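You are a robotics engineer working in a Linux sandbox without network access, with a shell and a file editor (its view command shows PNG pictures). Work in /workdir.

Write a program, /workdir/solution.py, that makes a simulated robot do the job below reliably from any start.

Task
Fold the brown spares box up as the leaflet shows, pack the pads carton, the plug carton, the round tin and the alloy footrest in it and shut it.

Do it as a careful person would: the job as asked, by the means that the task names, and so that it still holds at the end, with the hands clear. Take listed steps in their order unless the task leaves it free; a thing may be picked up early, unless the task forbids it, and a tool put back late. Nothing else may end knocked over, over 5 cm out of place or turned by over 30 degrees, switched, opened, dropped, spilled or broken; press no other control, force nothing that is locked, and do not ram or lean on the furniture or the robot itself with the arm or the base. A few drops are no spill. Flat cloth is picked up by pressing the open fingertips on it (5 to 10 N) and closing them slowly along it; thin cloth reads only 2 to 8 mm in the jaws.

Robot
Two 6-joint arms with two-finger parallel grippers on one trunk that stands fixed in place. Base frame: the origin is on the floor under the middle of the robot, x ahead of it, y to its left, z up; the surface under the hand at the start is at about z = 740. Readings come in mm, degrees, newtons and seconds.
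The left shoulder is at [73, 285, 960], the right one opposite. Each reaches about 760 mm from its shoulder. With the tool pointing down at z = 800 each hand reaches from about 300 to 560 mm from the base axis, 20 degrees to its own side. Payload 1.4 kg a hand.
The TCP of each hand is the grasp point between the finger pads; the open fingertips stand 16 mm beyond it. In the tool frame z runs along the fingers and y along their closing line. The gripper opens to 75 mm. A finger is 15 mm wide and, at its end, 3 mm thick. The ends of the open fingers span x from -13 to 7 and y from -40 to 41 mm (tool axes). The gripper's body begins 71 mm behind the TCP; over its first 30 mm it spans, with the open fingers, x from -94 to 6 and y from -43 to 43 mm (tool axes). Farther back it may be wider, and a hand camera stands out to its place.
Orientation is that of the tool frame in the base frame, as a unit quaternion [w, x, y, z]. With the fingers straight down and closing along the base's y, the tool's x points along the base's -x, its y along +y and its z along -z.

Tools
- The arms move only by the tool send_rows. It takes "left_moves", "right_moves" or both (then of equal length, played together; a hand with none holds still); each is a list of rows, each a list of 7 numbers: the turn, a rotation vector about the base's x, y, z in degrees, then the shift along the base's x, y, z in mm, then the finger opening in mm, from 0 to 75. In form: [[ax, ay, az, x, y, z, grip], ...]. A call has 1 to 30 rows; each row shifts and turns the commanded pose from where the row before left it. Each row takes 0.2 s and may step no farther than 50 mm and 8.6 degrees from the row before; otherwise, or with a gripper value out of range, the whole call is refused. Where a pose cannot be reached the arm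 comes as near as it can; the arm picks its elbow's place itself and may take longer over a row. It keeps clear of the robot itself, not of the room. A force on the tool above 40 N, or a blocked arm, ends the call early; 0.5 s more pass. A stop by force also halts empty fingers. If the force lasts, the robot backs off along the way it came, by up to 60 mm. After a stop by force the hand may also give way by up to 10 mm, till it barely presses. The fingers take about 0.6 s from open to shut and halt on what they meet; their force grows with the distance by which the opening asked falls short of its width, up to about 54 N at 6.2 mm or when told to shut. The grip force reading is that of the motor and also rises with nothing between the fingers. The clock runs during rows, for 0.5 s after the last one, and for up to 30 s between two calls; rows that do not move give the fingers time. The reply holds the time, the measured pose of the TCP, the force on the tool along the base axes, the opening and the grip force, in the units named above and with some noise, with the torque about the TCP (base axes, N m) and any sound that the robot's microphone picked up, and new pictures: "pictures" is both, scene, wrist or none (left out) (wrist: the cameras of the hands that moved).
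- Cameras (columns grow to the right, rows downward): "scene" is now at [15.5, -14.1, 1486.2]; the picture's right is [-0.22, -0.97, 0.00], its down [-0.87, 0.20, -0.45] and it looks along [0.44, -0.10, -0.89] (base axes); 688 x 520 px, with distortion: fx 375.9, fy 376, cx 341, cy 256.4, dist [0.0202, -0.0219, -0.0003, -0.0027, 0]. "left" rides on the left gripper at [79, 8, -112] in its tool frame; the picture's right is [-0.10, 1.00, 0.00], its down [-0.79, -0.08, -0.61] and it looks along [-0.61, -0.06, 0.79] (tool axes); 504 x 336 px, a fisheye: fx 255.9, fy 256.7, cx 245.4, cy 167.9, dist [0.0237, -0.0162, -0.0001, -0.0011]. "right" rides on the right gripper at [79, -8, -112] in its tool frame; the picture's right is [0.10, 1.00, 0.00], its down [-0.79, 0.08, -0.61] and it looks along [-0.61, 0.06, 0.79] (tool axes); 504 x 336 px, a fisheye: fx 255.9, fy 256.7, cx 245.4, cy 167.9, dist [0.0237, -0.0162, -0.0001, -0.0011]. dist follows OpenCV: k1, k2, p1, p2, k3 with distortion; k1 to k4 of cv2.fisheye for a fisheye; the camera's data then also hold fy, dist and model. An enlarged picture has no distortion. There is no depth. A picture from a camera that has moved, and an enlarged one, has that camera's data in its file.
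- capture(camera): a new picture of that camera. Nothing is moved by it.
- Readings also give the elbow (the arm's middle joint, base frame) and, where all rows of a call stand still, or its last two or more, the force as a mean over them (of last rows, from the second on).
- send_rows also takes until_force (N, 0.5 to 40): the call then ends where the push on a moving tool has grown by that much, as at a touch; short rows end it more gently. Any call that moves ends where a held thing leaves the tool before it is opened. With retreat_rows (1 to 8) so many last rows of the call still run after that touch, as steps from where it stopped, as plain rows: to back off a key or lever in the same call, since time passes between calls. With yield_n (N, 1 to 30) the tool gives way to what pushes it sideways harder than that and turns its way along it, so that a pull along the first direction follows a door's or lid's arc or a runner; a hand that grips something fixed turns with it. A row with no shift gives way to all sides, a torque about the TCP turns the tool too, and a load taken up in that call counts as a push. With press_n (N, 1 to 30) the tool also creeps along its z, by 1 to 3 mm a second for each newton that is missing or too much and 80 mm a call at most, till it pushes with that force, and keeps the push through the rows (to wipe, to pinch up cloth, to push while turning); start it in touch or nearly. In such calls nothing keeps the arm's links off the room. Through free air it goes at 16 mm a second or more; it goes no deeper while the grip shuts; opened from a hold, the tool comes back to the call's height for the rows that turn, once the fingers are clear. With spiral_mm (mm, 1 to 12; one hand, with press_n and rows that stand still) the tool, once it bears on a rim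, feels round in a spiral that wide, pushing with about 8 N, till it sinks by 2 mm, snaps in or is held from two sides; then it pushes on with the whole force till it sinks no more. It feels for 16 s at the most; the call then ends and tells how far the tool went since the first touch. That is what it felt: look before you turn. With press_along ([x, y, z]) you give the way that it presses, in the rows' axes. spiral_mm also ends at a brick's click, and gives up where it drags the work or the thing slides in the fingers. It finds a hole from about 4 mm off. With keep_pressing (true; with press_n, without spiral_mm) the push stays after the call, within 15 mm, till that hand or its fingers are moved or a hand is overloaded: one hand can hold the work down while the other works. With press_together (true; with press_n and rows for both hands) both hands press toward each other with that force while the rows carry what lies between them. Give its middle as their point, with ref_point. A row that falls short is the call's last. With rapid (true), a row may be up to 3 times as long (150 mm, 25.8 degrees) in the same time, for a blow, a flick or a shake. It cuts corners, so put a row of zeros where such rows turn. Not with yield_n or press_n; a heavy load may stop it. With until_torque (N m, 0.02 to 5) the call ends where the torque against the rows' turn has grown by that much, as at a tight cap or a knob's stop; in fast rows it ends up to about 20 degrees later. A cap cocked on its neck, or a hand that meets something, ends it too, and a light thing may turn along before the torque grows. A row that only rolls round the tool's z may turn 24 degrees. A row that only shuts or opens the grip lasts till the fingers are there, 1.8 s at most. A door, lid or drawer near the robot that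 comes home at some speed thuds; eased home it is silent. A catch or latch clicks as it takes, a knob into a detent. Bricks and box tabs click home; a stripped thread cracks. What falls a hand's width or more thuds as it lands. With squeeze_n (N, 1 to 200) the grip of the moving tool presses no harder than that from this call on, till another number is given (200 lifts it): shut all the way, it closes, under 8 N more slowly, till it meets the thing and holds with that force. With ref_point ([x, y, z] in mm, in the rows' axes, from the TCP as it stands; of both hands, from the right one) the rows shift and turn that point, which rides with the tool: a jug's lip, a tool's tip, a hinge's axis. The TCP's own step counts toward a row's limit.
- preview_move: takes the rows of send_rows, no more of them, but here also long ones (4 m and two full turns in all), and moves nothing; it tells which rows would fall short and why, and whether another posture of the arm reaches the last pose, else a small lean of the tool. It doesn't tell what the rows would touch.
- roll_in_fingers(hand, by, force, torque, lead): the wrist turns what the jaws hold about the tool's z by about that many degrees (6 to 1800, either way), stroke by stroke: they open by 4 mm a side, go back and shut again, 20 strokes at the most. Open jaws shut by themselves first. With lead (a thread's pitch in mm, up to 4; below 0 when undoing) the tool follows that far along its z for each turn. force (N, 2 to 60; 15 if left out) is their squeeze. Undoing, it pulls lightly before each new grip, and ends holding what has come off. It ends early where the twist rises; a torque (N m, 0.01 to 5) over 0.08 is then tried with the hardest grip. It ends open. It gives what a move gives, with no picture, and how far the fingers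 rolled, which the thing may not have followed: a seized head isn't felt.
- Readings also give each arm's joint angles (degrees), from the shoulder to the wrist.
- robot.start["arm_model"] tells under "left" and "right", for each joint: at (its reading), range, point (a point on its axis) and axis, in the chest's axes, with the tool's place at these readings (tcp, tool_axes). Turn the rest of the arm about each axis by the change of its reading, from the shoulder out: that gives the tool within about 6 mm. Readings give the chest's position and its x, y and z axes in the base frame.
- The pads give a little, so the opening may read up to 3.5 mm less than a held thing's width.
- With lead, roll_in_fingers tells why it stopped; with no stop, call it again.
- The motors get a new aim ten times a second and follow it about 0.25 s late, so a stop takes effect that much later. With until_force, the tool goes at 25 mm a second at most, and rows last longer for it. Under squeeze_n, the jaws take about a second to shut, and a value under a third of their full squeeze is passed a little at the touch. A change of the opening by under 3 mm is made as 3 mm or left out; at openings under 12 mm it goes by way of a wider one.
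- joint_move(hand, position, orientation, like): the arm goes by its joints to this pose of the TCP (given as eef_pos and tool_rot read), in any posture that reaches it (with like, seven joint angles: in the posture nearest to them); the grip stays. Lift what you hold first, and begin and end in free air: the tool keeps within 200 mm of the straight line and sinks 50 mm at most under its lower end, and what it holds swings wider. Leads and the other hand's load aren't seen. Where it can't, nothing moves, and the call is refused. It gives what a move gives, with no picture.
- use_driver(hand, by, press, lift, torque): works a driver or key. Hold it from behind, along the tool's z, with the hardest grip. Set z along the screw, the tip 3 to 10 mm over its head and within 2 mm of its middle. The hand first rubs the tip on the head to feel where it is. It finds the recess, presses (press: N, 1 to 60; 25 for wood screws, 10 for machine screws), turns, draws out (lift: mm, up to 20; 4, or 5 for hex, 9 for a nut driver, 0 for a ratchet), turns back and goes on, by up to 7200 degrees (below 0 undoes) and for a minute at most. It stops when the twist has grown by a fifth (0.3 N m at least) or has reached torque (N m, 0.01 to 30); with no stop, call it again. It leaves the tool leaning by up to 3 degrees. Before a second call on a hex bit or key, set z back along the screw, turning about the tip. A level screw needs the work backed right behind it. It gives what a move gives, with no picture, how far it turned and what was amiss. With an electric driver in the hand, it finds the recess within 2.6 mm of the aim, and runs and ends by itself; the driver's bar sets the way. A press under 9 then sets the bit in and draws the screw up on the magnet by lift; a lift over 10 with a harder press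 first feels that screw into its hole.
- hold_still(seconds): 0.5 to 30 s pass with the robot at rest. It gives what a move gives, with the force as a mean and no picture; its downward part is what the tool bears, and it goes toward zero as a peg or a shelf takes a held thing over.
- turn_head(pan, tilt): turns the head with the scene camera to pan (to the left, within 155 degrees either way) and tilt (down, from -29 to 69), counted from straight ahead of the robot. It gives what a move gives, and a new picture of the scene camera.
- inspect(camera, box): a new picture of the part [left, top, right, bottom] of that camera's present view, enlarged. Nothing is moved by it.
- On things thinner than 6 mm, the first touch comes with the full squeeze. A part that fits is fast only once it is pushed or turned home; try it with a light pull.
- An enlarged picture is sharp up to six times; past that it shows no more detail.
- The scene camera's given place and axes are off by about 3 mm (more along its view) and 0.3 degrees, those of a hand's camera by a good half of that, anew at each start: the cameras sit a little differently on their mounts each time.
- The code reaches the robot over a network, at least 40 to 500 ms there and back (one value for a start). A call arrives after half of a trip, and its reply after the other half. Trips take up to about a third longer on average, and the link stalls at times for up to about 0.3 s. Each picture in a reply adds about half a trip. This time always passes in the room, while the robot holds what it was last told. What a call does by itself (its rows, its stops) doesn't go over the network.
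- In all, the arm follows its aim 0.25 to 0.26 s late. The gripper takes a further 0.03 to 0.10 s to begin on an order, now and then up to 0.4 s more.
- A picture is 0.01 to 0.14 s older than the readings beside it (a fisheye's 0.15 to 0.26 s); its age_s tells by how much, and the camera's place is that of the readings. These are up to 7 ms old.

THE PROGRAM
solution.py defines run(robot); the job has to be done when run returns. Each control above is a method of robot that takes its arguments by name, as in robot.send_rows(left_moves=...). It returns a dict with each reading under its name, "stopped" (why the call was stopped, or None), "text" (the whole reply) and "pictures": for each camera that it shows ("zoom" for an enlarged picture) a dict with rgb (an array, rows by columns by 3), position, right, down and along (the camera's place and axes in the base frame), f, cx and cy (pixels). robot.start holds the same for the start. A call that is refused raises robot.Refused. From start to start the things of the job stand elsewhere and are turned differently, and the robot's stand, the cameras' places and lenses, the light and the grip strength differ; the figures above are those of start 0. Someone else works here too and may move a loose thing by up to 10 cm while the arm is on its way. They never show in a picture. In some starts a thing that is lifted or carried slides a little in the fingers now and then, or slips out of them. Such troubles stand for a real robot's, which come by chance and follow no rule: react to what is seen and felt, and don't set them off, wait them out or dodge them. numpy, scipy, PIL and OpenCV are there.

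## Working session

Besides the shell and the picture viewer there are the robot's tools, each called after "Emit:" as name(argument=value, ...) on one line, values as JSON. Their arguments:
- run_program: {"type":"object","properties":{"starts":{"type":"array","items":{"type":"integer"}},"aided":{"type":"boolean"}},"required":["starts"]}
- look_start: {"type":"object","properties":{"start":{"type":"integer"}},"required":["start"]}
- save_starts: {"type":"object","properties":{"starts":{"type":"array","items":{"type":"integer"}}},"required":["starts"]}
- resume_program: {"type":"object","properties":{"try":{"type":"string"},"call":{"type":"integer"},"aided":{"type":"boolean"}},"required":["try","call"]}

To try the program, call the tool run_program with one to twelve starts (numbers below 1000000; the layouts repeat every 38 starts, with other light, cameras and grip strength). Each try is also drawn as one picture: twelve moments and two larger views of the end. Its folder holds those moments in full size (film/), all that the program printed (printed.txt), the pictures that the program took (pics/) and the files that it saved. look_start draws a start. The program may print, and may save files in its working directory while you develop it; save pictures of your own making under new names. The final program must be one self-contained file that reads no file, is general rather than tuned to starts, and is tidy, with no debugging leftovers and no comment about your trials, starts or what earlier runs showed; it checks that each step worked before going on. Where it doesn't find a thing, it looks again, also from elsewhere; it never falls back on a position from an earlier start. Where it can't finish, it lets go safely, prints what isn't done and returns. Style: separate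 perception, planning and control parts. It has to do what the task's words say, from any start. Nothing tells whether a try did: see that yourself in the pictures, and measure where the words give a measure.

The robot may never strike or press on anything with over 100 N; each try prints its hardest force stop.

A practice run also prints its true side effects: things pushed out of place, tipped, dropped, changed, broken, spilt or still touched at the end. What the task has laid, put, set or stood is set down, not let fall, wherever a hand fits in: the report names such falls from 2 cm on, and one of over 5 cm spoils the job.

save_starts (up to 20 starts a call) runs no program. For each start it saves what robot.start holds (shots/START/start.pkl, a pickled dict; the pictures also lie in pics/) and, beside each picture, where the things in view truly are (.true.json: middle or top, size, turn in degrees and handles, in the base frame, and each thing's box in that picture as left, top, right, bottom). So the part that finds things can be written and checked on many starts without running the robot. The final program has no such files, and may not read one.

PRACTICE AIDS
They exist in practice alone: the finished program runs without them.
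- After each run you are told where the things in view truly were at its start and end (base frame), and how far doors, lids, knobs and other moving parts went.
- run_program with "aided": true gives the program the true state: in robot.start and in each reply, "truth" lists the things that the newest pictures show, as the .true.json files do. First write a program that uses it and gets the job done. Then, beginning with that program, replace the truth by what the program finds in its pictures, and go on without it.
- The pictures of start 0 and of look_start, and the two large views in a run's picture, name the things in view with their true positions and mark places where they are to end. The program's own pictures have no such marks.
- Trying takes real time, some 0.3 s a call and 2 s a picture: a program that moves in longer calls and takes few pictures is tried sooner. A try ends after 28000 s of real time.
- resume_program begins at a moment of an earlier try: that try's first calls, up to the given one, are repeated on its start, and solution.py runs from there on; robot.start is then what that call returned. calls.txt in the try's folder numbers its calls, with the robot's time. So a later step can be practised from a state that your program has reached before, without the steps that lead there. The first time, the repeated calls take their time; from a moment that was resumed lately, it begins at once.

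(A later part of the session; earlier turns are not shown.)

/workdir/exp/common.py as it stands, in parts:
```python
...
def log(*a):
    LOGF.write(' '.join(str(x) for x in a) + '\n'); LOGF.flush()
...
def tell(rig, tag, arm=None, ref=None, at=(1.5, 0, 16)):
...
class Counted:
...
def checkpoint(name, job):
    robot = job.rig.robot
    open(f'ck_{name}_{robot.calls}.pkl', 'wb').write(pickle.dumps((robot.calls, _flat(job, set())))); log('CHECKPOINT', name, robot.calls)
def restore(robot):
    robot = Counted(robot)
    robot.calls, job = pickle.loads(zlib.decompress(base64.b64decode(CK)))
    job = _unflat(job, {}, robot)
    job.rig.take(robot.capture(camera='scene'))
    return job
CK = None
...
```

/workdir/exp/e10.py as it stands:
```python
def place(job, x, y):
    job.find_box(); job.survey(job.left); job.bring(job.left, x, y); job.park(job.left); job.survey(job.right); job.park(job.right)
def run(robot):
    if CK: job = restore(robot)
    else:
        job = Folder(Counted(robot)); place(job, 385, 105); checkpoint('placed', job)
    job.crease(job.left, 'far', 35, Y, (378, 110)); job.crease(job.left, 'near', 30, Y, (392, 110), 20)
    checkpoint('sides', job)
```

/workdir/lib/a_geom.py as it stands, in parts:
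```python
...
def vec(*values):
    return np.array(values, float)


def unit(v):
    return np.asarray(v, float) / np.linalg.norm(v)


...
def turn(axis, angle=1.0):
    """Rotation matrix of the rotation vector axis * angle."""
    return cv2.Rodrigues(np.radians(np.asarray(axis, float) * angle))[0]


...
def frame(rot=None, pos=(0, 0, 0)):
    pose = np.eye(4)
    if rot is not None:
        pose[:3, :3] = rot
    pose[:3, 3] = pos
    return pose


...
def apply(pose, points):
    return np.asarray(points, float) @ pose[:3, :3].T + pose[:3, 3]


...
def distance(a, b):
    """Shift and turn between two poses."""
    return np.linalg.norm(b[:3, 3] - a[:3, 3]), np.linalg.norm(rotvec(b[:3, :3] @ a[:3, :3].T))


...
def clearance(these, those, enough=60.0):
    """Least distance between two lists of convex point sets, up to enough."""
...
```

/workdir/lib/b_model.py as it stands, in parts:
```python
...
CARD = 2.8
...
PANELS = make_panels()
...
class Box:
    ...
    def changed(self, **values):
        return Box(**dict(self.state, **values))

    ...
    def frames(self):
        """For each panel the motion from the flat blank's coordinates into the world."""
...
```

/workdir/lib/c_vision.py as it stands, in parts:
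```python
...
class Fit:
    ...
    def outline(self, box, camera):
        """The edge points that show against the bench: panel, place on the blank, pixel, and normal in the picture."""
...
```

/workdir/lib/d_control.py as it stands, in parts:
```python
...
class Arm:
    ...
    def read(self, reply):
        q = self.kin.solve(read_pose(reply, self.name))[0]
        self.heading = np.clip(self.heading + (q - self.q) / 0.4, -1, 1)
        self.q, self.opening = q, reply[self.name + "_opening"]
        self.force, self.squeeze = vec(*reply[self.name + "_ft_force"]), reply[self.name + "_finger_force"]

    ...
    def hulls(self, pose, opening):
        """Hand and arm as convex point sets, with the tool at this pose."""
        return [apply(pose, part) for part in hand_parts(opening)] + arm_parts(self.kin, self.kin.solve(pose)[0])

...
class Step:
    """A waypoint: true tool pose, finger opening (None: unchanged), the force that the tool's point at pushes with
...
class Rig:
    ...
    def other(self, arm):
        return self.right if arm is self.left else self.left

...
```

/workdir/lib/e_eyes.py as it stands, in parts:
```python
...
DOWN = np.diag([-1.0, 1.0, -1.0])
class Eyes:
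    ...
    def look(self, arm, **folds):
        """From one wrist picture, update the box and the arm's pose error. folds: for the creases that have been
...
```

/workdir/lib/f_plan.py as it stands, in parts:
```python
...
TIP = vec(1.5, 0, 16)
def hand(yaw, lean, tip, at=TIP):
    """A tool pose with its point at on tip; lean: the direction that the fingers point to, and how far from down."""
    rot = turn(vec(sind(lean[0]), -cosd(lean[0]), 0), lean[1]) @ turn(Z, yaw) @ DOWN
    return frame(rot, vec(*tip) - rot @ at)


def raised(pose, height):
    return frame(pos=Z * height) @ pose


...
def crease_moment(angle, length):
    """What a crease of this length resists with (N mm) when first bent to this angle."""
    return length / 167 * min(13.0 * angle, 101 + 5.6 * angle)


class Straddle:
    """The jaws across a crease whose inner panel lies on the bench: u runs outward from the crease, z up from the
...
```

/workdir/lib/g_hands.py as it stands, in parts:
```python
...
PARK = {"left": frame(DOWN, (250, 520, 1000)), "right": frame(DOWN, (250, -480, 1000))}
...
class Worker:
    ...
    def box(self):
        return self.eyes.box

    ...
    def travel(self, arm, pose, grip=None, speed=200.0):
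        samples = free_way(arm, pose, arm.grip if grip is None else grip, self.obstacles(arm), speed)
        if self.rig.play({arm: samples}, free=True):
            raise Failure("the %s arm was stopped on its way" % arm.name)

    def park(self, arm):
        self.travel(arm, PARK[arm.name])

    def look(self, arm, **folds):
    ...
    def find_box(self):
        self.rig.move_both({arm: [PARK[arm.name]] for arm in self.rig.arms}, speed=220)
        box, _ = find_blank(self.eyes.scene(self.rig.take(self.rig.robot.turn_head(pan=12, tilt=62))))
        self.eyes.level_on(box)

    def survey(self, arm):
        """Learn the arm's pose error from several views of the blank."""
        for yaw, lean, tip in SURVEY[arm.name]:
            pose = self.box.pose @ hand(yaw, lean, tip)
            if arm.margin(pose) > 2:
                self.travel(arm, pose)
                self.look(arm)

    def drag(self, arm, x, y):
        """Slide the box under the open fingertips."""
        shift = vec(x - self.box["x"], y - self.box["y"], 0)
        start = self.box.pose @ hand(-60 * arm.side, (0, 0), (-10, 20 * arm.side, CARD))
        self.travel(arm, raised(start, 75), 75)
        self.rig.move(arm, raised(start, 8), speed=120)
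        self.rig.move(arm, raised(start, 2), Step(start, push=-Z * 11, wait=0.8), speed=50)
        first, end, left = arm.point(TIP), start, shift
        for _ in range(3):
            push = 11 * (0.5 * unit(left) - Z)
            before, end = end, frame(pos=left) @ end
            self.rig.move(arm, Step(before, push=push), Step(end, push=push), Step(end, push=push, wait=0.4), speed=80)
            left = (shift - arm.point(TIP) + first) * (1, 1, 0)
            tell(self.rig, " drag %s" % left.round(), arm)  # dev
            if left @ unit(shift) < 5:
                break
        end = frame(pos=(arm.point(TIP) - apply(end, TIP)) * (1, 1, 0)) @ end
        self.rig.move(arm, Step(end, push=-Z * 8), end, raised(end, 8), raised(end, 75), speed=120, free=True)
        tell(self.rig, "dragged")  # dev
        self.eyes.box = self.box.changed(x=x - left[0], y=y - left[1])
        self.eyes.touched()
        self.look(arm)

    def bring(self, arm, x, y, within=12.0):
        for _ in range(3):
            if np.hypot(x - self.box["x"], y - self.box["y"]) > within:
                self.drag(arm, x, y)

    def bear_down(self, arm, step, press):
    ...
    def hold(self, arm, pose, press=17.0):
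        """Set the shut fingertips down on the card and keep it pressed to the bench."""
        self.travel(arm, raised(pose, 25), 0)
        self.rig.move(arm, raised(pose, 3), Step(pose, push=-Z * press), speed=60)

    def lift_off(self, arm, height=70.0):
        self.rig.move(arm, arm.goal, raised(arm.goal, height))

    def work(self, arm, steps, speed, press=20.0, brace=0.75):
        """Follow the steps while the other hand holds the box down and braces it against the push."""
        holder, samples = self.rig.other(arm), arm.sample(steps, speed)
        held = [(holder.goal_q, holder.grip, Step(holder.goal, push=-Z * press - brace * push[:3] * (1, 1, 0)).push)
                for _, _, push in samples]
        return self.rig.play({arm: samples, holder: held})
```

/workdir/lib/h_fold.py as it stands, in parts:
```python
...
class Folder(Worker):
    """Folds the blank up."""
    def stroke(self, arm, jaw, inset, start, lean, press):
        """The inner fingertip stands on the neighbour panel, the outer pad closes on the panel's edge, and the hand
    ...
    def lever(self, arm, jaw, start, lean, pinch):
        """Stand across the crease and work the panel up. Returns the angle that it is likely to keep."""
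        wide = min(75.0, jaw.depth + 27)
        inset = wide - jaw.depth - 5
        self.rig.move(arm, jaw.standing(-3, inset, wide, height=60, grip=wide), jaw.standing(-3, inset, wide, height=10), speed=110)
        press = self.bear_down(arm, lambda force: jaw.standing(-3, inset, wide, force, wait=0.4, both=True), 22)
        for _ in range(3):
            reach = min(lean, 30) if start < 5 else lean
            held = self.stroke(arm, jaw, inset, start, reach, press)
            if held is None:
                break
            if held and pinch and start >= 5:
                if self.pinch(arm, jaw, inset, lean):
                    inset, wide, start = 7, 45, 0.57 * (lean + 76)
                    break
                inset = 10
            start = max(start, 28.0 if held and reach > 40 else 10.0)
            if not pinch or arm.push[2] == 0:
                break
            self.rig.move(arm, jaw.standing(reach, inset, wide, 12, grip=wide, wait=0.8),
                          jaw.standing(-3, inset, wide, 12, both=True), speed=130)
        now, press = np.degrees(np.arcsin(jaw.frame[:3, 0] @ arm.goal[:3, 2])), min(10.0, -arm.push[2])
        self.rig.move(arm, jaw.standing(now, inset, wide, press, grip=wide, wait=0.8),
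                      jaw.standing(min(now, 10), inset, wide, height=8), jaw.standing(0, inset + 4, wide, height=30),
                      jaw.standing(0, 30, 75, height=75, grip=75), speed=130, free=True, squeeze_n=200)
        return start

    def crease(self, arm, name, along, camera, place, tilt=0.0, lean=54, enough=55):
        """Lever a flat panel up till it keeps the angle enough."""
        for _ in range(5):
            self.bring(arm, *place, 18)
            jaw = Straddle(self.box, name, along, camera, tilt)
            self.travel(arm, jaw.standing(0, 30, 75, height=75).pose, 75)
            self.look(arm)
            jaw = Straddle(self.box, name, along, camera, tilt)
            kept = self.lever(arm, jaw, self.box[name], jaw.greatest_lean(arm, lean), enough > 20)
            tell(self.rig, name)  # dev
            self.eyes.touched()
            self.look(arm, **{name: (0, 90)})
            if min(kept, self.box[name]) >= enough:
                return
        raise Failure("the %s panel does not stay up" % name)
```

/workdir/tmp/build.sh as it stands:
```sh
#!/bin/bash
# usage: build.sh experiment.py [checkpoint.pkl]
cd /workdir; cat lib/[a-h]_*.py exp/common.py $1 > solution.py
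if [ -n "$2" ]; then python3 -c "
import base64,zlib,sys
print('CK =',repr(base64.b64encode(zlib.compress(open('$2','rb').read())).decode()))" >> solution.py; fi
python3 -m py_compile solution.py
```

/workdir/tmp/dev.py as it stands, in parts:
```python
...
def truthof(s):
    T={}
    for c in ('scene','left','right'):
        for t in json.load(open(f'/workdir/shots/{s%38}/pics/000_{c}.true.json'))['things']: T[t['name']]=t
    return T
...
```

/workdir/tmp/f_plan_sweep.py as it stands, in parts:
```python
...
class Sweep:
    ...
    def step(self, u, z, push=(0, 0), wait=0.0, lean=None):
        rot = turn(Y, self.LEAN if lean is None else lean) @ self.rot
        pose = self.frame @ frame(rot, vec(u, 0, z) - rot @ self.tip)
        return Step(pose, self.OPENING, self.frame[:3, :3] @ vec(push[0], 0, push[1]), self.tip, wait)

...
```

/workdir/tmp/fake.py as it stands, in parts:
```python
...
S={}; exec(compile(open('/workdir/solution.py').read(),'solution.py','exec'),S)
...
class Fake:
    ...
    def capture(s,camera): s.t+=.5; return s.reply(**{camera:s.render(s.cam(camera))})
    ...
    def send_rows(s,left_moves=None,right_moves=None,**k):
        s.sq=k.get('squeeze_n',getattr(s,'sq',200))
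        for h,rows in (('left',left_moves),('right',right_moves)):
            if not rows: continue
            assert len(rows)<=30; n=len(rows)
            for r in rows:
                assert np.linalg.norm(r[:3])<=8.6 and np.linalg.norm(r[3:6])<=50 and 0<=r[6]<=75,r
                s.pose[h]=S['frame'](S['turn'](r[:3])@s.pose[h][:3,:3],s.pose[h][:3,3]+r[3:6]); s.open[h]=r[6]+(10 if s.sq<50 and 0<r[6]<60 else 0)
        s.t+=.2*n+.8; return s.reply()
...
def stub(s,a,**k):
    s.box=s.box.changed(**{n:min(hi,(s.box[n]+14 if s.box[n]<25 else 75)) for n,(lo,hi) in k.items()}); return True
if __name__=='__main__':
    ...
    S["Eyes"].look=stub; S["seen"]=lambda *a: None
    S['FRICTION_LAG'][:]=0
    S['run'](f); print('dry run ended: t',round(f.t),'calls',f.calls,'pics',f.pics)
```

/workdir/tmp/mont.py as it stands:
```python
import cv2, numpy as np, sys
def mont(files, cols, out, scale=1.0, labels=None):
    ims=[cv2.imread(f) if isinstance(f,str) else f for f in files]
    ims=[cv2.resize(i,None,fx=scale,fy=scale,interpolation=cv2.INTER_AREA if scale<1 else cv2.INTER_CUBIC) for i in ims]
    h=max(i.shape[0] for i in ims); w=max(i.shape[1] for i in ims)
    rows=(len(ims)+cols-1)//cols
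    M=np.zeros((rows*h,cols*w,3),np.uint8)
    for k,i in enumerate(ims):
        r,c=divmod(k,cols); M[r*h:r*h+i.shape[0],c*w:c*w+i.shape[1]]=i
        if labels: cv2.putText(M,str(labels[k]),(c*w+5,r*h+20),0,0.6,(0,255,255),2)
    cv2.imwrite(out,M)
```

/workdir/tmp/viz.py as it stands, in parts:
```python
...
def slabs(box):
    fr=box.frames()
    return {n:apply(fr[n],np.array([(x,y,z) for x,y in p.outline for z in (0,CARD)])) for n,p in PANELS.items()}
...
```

```bash
cd /workdir && python3 - <<'E'
s=open('lib/h_fold.py').read()
s=s.replace("held = self.stroke(arm, jaw, inset, start, reach, press)","held = self.stroke(arm, jaw, inset, start + 4 * (start > 0), reach, press)")
s=s.replace('''            start = max(start, 28.0 if held and reach > 40 else 10.0)
            if not pinch or arm.push[2] == 0:''','''            start = max(start, 0.57 * (reach - 4) if held else 5.0)
            if (held and not pinch) or arm.push[2] == 0:''')
s=s.replace('''            if min(kept, self.box[name]) >= enough:
                return
''','''            if kept >= enough and self.box[name] >= enough - 15:
                return
''')
s+='''
    def tuck_ears(self, arm, names, spot, lean):
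        """One hand holds the floor down while the other sweeps two ears in."""
        holder = self.rig.other(arm)
        self.travel(arm, self.box.pose @ hand(0, (90 * holder.side, 35), (0, 190 * arm.side, 110)), 0)
        self.hold(holder, self.box.pose @ hand(0, (90 * arm.side, lean), (*spot, CARD)))
        for name in names:
            def merit(path):
                margin = min(arm.margin(step.pose) for step in path)
                around = holder.hulls(holder.goal, 0) + self.box.slabs(set(PANELS) - {name, "floor"})
                return min(margin, *(clearance(arm.hulls(step.pose, 0)[2:], around) for step in path[::2]))
            camera = max((150, 180, 210, 240, 270), key=lambda c: merit(ear_path(self.box, name, -c * arm.side)))
            log("  camera", camera, [round(merit(ear_path(self.box, name, -c * arm.side))) for c in (150, 180, 210, 240, 270)])  # dev
            self.travel(arm, ear_path(self.box, name, -camera * arm.side)[0].pose)
            self.look(arm)
            path = ear_path(self.box, name, -camera * arm.side)
            self.work(arm, path[:-3], 100)
            tell(self.rig, " swept " + name, arm, self.box.pose)  # dev
            self.work(arm, path[-3:], 130)
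            tell(self.rig, " left " + name)  # dev
            self.eyes.box = self.box.changed(**{name: 80.0})

    def roll_front(self, arm):
        """Raise the front wall, roll its top and inner wall over the ears and squeeze the tabs home."""
        self.travel(arm, front_path(self.box)[0].pose, 0)
        self.look(arm)
        path = front_path(self.box)
        jaw = Straddle(self.box, "front", 0, -X)  # dev
        for part in (path[:3], path[3:5], path[5:8], path[8:10], path[10:12], path[12:14], path[14:]):
            self.work(arm, part, 70)
            tell(self.rig, " roll", arm, jaw.frame, jaw.heel(arm.opening))  # dev
        self.rig.robot.capture(camera="left")  # dev
'''
open('lib/h_fold.py','w').write(s)
s=open('lib/f_plan.py').read()
s+='''

def ear_path(box, name, camera):
    """The shut fingertips come down outside an ear, push it round far past square, low down, and leave again."""
    panel, steps = PANELS[name], []
    spot = vec(np.sign(panel.outline[0, 0]) * 104, panel.outward[1] * 130, -4)
    for angle, load, height in [(-16, 0, 65), (-16, 0, 0)] + [(a, 1.25, 0) for a in (*range(0, 166, 15), 165)] + [
            (110, 0.3, 0), (62, 0, 0), (62, 0, 65)]:
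        place = box.changed(**{name: angle}).frames()[name]
        lean = turn(unit(np.cross(place[:3, 2], Z)), np.interp(angle, (60, 130), (0, 22)))
        rot = lean @ turn(Z, box["yaw"] + camera - 180) @ DOWN @ turn(Y, -19)
        pose = frame(rot, apply(place, spot) + Z * height - rot @ TIP)
        steps.append(Step(pose, 0, place[:3, 2] * load * crease_moment(max(angle, 0), 48) / 47))
    return steps


def front_path(box):
    """The inner finger's back goes under the front strip, raises the wall, and rolls the rest over and down, while
    the outer finger comes down outside the wall."""
    jaw = Straddle(box, "front", 0, -X)
    #        lean, u, z, opening, push outward, push up
    table = ((-48, 128, 70, 0, 0, 0), (-48, 128, 8, 0, 0, 0), (-48, 102, 8, 0, -1, 0), (-48, 82, 22, 0, -3, 2),
             (-48, 55, 30, 0, -4, 4), (-44, 41, 43, 12, -6, 5), (-28, 22, 57, 30, -10, 4), (-15, 0, 63, 42, -13, 0),
             (-15, -20, 68, 46, -10, -5), (-15, -36, 58, 50, -7, -10), (-12, -42, 42, 52, -3, -12), (-6, -38, 28, 42, 0, -11),
             (0, -27, 17, 26, 0, -7), (0, -16, 12, 12, 0, -4), (0, -11, 12, 0, 0, -2), (0, -11, 12, 0, 0, -2))
    steps = []
    for lean, u, z, opening, outward, up in table:
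        heel = jaw.heel(max(opening, 9) if u < 0 else opening)
        steps.append(Step(jaw.pose(lean, u, z, heel), opening, jaw.frame[:3, 0] * outward + Z * up, heel, 0.4))
    return steps
'''
open('lib/f_plan.py','w').write(s)
open('exp/e10.py','w').write('''def place(job, x, y):
    job.find_box(); job.survey(job.left); job.bring(job.left, x, y); job.park(job.left); job.survey(job.right); job.park(job.right)
def run(robot):
    job = restore(robot) if CK else Folder(Counted(robot))
    L, R = job.left, job.right
    def stage(n): 
        if getattr(job, 'stage', 0) < n: job.stage = n; return True
    if stage(1): place(job, 385, 105); checkpoint('placed', job)
    if stage(2):
        job.crease(L, 'far', 35, Y, (380, 110)); job.crease(L, 'near', 30, Y, (394, 110), 20); checkpoint('sides', job)
    if stage(3):
        job.bring(L, 380, 85); job.park(L); job.crease(R, 'inner', 0, -X, (380, 85), 10, 30, 10); checkpoint('inner', job)
    if stage(4):
        job.tuck_ears(L, ('near_back', 'far_back'), (-20, -65), 25); job.lift_off(R); checkpoint('back_ears', job)
    if stage(5):
        job.tuck_ears(R, ('far_front', 'near_front'), (-20, 58), 15); checkpoint('front_ears', job)
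    if stage(6):
        job.roll_front(R); checkpoint('front', job)
''')
s=open('tmp/fake.py').read()
s=s.replace("(s.box[n]+14 if s.box[n]<25 else 75)","(75 if n!='inner' else 15)").replace("(10 if s.sq<50 and 0<r[6]<60 else 0)","(20 if s.sq<20 and 0<r[6]<55 else 0)")
open('tmp/fake.py','w').write(s)
E
tmp/build.sh exp/e10.py && python3 tmp/fake.py 7 2>&1 | tail -5; tail -32 /tmp/dry/log.txt | cut -c1-60
```

```text
  File "solution.py", line 957, in free_way
    samples = arm.swing([pose for pose in lifted if arm.margin(pose) > 0] + [target], grip, speed)
  File "solution.py", line 726, in swing
    raise Failure("the %s arm cannot reach %s" % (self.name, np.round(pose[:3, 3])))
Failure: the right arm cannot reach [349.  85. 834.]
[78.8] dragged |   
[85.8] drag [ 27 -11  0] l g 75.0 gF 5 tip [325 148 717] off
[88.4] dragged |   
[95.4] drag [-27 14 -0] l g 75.0 gF 5 tip [388 121 729] off 
[98.0] dragged |   
[108.2] shut 23 l g 65.0 gF 5 tip [-68  8 -75] off [-52  8 -
[110.6] lever 30 64 l g 60.01351218200807 gF 5 tip [-99 21 -
[116.8] shut 23 l g 62.171791985230485 gF 5 tip [-68  8 -75]
[120.4] lever 54 50 l g 45.98863284038477 gF 5 tip [-86 25 -
[124.0] pinch l g 0.0 gF 5 tip [-39 12 -40] off [-33 12 -44]
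[128.2] far |   
[136.2] drag [ 24 -19  0] l g 75.0 gF 5 tip [344 159 716] of
[138.8] dragged |   
[145.8] drag [-25 17 -0] l g 75.0 gF 5 tip [399 117 728] off
[148.4] dragged |   
[155.4] drag [ 26 -16  0] l g 75.0 gF 5 tip [340 156 716] of
[158.0] dragged |   
[168.2] shut 23 l g 65.0 gF 5 tip [ 26 -25 -22] off [ 42 -25
[170.6] lever 30 64 l g 60.01351218200807 gF 5 tip [-27 -7 -
[176.8] shut 23 l g 62.171791985230485 gF 5 tip [ 26 -25 -22
[180.2] lever 50 51 l g 47.44855707150242 gF 5 tip [-40 -2 -
[183.8] pinch l g 0.0 gF 5 tip [-15 -2 -20] off [ -9 -2 -24]
[187.8] near |   
CHECKPOINT sides 77
[196.0] drag [-12 24 -0] l g 75.0 gF 5 tip [371 86 725] off 
[198.6] dragged |   
[205.6] drag [ 18 -22  0] l g 75.0 gF 5 tip [337 139 717] of
[208.2] dragged |   
[215.2] drag [-22 21 -0] l g 75.0 gF 5 tip [381 89 727] off 
[217.8] dragged |   
[231.2] drag [ 20 -18 -0] r g 75.0 gF 5 tip [334 70 704] off
[233.8] dragged |   
```

```bash
cd /workdir && python3 - <<'E'
s=open('tmp/fake.py').read()
s=s.replace("S['FRICTION_LAG'][:]=0","S['FRICTION_LAG'][:]=0; S['STIFFNESS'][:]=1e5")
open('tmp/fake.py','w').write(s)
s=open('lib/g_hands.py').read()
s=s.replace('''    def bring(self, arm, x, y, within=12.0):
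        for _ in range(3):
            if np.hypot(x - self.box["x"], y - self.box["y"]) > within:
                self.drag(arm, x, y)
''','''    def bring(self, x, y, within=12.0):
        for _ in range(3):
            if np.hypot(x - self.box["x"], y - self.box["y"]) > within:
                arm = self.left if y + self.box["y"] > 0 else self.right
                self.park(self.rig.other(arm))
                self.drag(arm, x, y)
''')
s=s.replace('''    def park(self, arm):
        self.travel(arm, PARK[arm.name])''','''    def park(self, arm):
        if distance(arm.goal, PARK[arm.name])[0] > 30:
            self.travel(arm, PARK[arm.name])''')
s=s.replace('''        start = self.box.pose @ hand(-60 * arm.side, (0, 0), (-10, 20 * arm.side, CARD))
''','''        starts = [self.box.pose @ hand(-60 * arm.side, (120 * -arm.side + 60 * arm.side, lean), (-10, 20 * arm.side, CARD + lean / 10))
                  for lean in (0, 10, 20, 30)]
        start = max(starts, key=lambda pose: min(10, arm.margin(raised(pose, 75)), arm.margin(frame(pos=shift + Z * 75) @ pose)))
''').replace("(120 * -arm.side + 60 * arm.side, lean)","(-60 * arm.side, lean)")
open('lib/g_hands.py','w').write(s)
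s=open('lib/h_fold.py').read()
s=s.replace("self.bring(arm, *place, 18)","self.bring(*place, 18)\n            self.park(self.rig.other(arm))")
open('lib/h_fold.py','w').write(s)
s=open('exp/e10.py').read()
s=s.replace("job.bring(job.left, x, y); job.park(job.left)","job.bring(x, y); job.park(job.left)").replace("job.bring(L, 380, 85); job.park(L); ","")
open('exp/e10.py','w').write(s)
E
tmp/build.sh exp/e10.py && python3 tmp/fake.py 7 2>&1 | tail -5; tail -32 /tmp/dry/log.txt | cut -c1-70
```

```text
dry run ended: t 223 calls 77 pics 3
[102.6] lever 48 52 l g 48.168233701899396 gF 5 tip [-16  0  4] off [0
[106.2] pinch l g 0.0 gF 5 tip [-6 1 4] off [0 0 0] rot [ 0 -0 -0] F [
[110.0] near |   
CHECKPOINT sides 37
[118.0] drag [-0 -0 -0] l g 75.0 gF 5 tip [372 106 743] off [0 0 0] ro
[120.6] dragged |   
[135.2] shut 23 r g 65.0 gF 5 tip [-18  0  3] off [0 0 0] rot [-0 -0 -
[137.6] lever 30 64 r g 59.53716005821444 gF 5 tip [-17  0  4] off [0 
[141.0] inner |   
CHECKPOINT inner 49
  camera 240 [25, 22, 23, 25, 23]
[155.8] swept near_back l g 0.0 gF 5 tip [-77 41 18] off [1 1 0] rot [
[158.8] left near_back |   
  camera 270 [27, 5, 0, 30, 30]
[166.4] swept far_back l g 0.0 gF 5 tip [78 40 18] off [ 0 1 -0] rot [
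[169.4] left far_back |   
CHECKPOINT back_ears 59
  camera 270 [11, 14, 15, 5, 17]
[189.6] swept far_front r g 0.0 gF 5 tip [ 79 -40 18] off [ 1 -1 -0] r
[192.6] left far_front |   
  camera 180 [17, 22, 8, 17, 14]
[201.8] swept near_front r g 0.0 gF 5 tip [-79 -39 18] off [-1 0 0] ro
[204.8] left near_front |   
CHECKPOINT front_ears 68
[210.4] roll r g 0.0 gF 5 tip [102  1  8] off [0 0 0] rot [ 0 -0 -0] F
[212.4] roll r g 0.0 gF 5 tip [56 0 30] off [1 0 0] rot [ 0 -0 -0] F [
[215.4] roll r g 42.0 gF 5 tip [ 0 0 63] off [ 1 0 -0] rot [ 0 0 -0] F
[217.2] roll r g 50.0 gF 5 tip [-36  1 58] off [0 1 0] rot [ 0 0 -0] F
[219.0] roll r g 42.0 gF 5 tip [-38  1 28] off [0 1 0] rot [ 0 0 -0] F
[220.8] roll r g 12.0 gF 5 tip [-16  1 12] off [0 1 0] rot [ 0 0 -0] F
[222.6] roll r g 0.0 gF 5 tip [-7 -0 12] off [-0 -0 -0] rot [ 0 0 -0] 
CHECKPOINT front 77
```

```bash
cd /workdir/tmp && python3 - <<'E'
from dev import *
for s in range(38):
    T=truthof(s); b=T['brown spares box']
    print(s,'box',int(b['centre'][0]),int(b['centre'][1]),int(b['yaw']),'|',' '.join('%s(%d,%d,%d)'%(k[:2],*T[k]['centre'][:2],T[k]['yaw']) if k in T else k[:2]+'?' for k in ('pads carton','plug carton','round tin','alloy footrest')))
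E
```

```text
0 box 319 23 41 | pa(398,-225,61) pl(610,-132,32) ro(360,-388,-67) al(300,-242,-61)
1 box 373 203 -22 | pa(283,-154,-109) pl(363,-99,102) ro(488,-113,-23) al(423,-63,-99)
2 box 412 230 -13 | pa(392,-27,-28) pl(526,-2,-23) ro(454,-194,-25) al(276,-83,-11)
3 box 324 182 18 | pa(223,-91,-31) pl(388,-351,80) ro(346,-237,-93) al(509,-5,-169)
4 box 346 110 -25 | pa(343,-184,161) pl(558,-130,-170) ro(515,-6,-16) al(537,-243,29)
5 box 340 229 14 | pa(372,-17,-172) pl(533,-28,40) ro(299,-187,71) al(430,-141,-157)
6 box 416 288 -9 | pa(436,-318,160) pl(566,-28,-151) ro(412,-1,22) al(353,-105,-134)
7 box 436 144 -5 | pa(523,-240,156) pl(558,-116,81) ro(422,-156,-177) al(232,-233,-169)
8 box 427 103 21 | pa(289,-179,-115) pl(566,-128,56) ro(393,-246,15) al(507,-328,23)
9 box 323 225 34 | pa(515,-135,49) pl(357,-74,-63) ro(190,-83,75) al(267,-331,43)
10 box 410 248 -25 | pa(390,-143,155) pl(361,-229,-12) ro(611,-45,123) al(481,-48,-173)
11 box 463 238 21 | pa(438,-195,180) pl(588,-53,-23) ro(432,-44,-45) al(694,-62,122)
12 box 294 140 7 | pa(371,-294,-49) pl(308,-140,78) ro(384,-160,-23) al(477,-71,111)
13 box 438 184 -14 | pa(307,-111,123) pl(564,-222,-158) ro(372,-429,95) al(472,-161,-8)
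14 box 307 89 -30 | pa(472,-78,4) pl(562,-166,111) ro(473,-200,160) al(296,-133,42)
15 box 415 91 -2 | pa(313,-242,144) pl(372,-407,125) ro(613,-305,-178) al(423,-274,144)
16 box 469 212 5 | pa(285,-79,-34) pl(634,-196,-10) ro(455,-282,109) al(468,-126,28)
17 box 477 208 -29 | pa(471,-54,-72) pl(433,-215,-10) ro(339,-184,-19) al(565,-193,-24)
18 box 476 362 -23 | pa(342,64,-126) pl(466,32,133) ro(312,-128,110) al(500,-83,-22)
19 box 322 78 16 | pa(498,-246,146) pl(496,-152,142) ro(237,-187,63) al(344,-290,-93)
20 box 378 139 -19 | pa(538,-170,41) pl(415,-238,-10) ro(310,-258,-82) al(254,-166,-84)
21 box 427 180 -3 | pa(227,-84,-137) pl(406,-86,154) ro(430,-205,-76) al(304,-225,-31)
22 box 392 269 14 | pa(305,60,-10) pl(460,-74,55) ro(403,-222,160) al(323,-69,139)
23 box 452 61 -5 | pa(259,-254,86) pl(587,-304,-89) ro(416,-264,-146) al(343,-297,-91)
24 box 375 233 8 | pa(489,-15,-113) pl(653,35,-157) ro(514,-170,168) al(355,-126,119)
25 box 434 279 31 | pa(262,-65,101) pl(549,-154,-127) ro(373,-164,73) al(359,12,-139)
26 box 465 201 -15 | pa(439,-283,-113) pl(621,-120,-117) ro(460,-85,89) al(375,-131,131)
27 box 326 328 1 | pa(409,-42,-91) pl(567,-65,-11) ro(260,-183,100) al(413,-240,50)
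28 box 264 195 -35 | pa(368,-101,-39) pl(370,-209,-57) ro(284,-224,143) al(498,-225,60)
29 box 438 161 -4 | pa(418,-280,-76) pl(616,-212,-139) ro(504,-158,74) al(291,-259,166)
30 box 495 243 13 | pa(367,-264,-161) pl(490,-50,-165) ro(212,-34,155) al(390,-15,122)
31 box 432 77 -3 | pa(396,-259,18) pl(460,-370,-86) ro(233,-145,157) al(436,-174,-15)
32 box 340 174 9 | pa(308,-100,-77) pl(458,-115,90) ro(401,-280,-40) al(251,-232,-85)
33 box 506 111 12 | pa(592,-162,-14) pl(516,-243,-22) ro(399,-136,-126) al(670,-284,-36)
34 box 379 114 -33 | pa(371,-254,156) pl(495,-155,-21) ro(498,-344,-47) al(317,-137,-165)
35 box 431 122 14 | pa(466,-210,160) pl(563,-105,70) ro(528,-387,-56) al(329,-354,-101)
36 box 365 196 -33 | pa(502,-96,-180) pl(351,-197,45) ro(512,-172,93) al(618,22,-85)
37 box 394 43 27 | pa(384,-244,-137) pl(500,-421,92) ro(630,-289,-161) al(562,-205,26)
```

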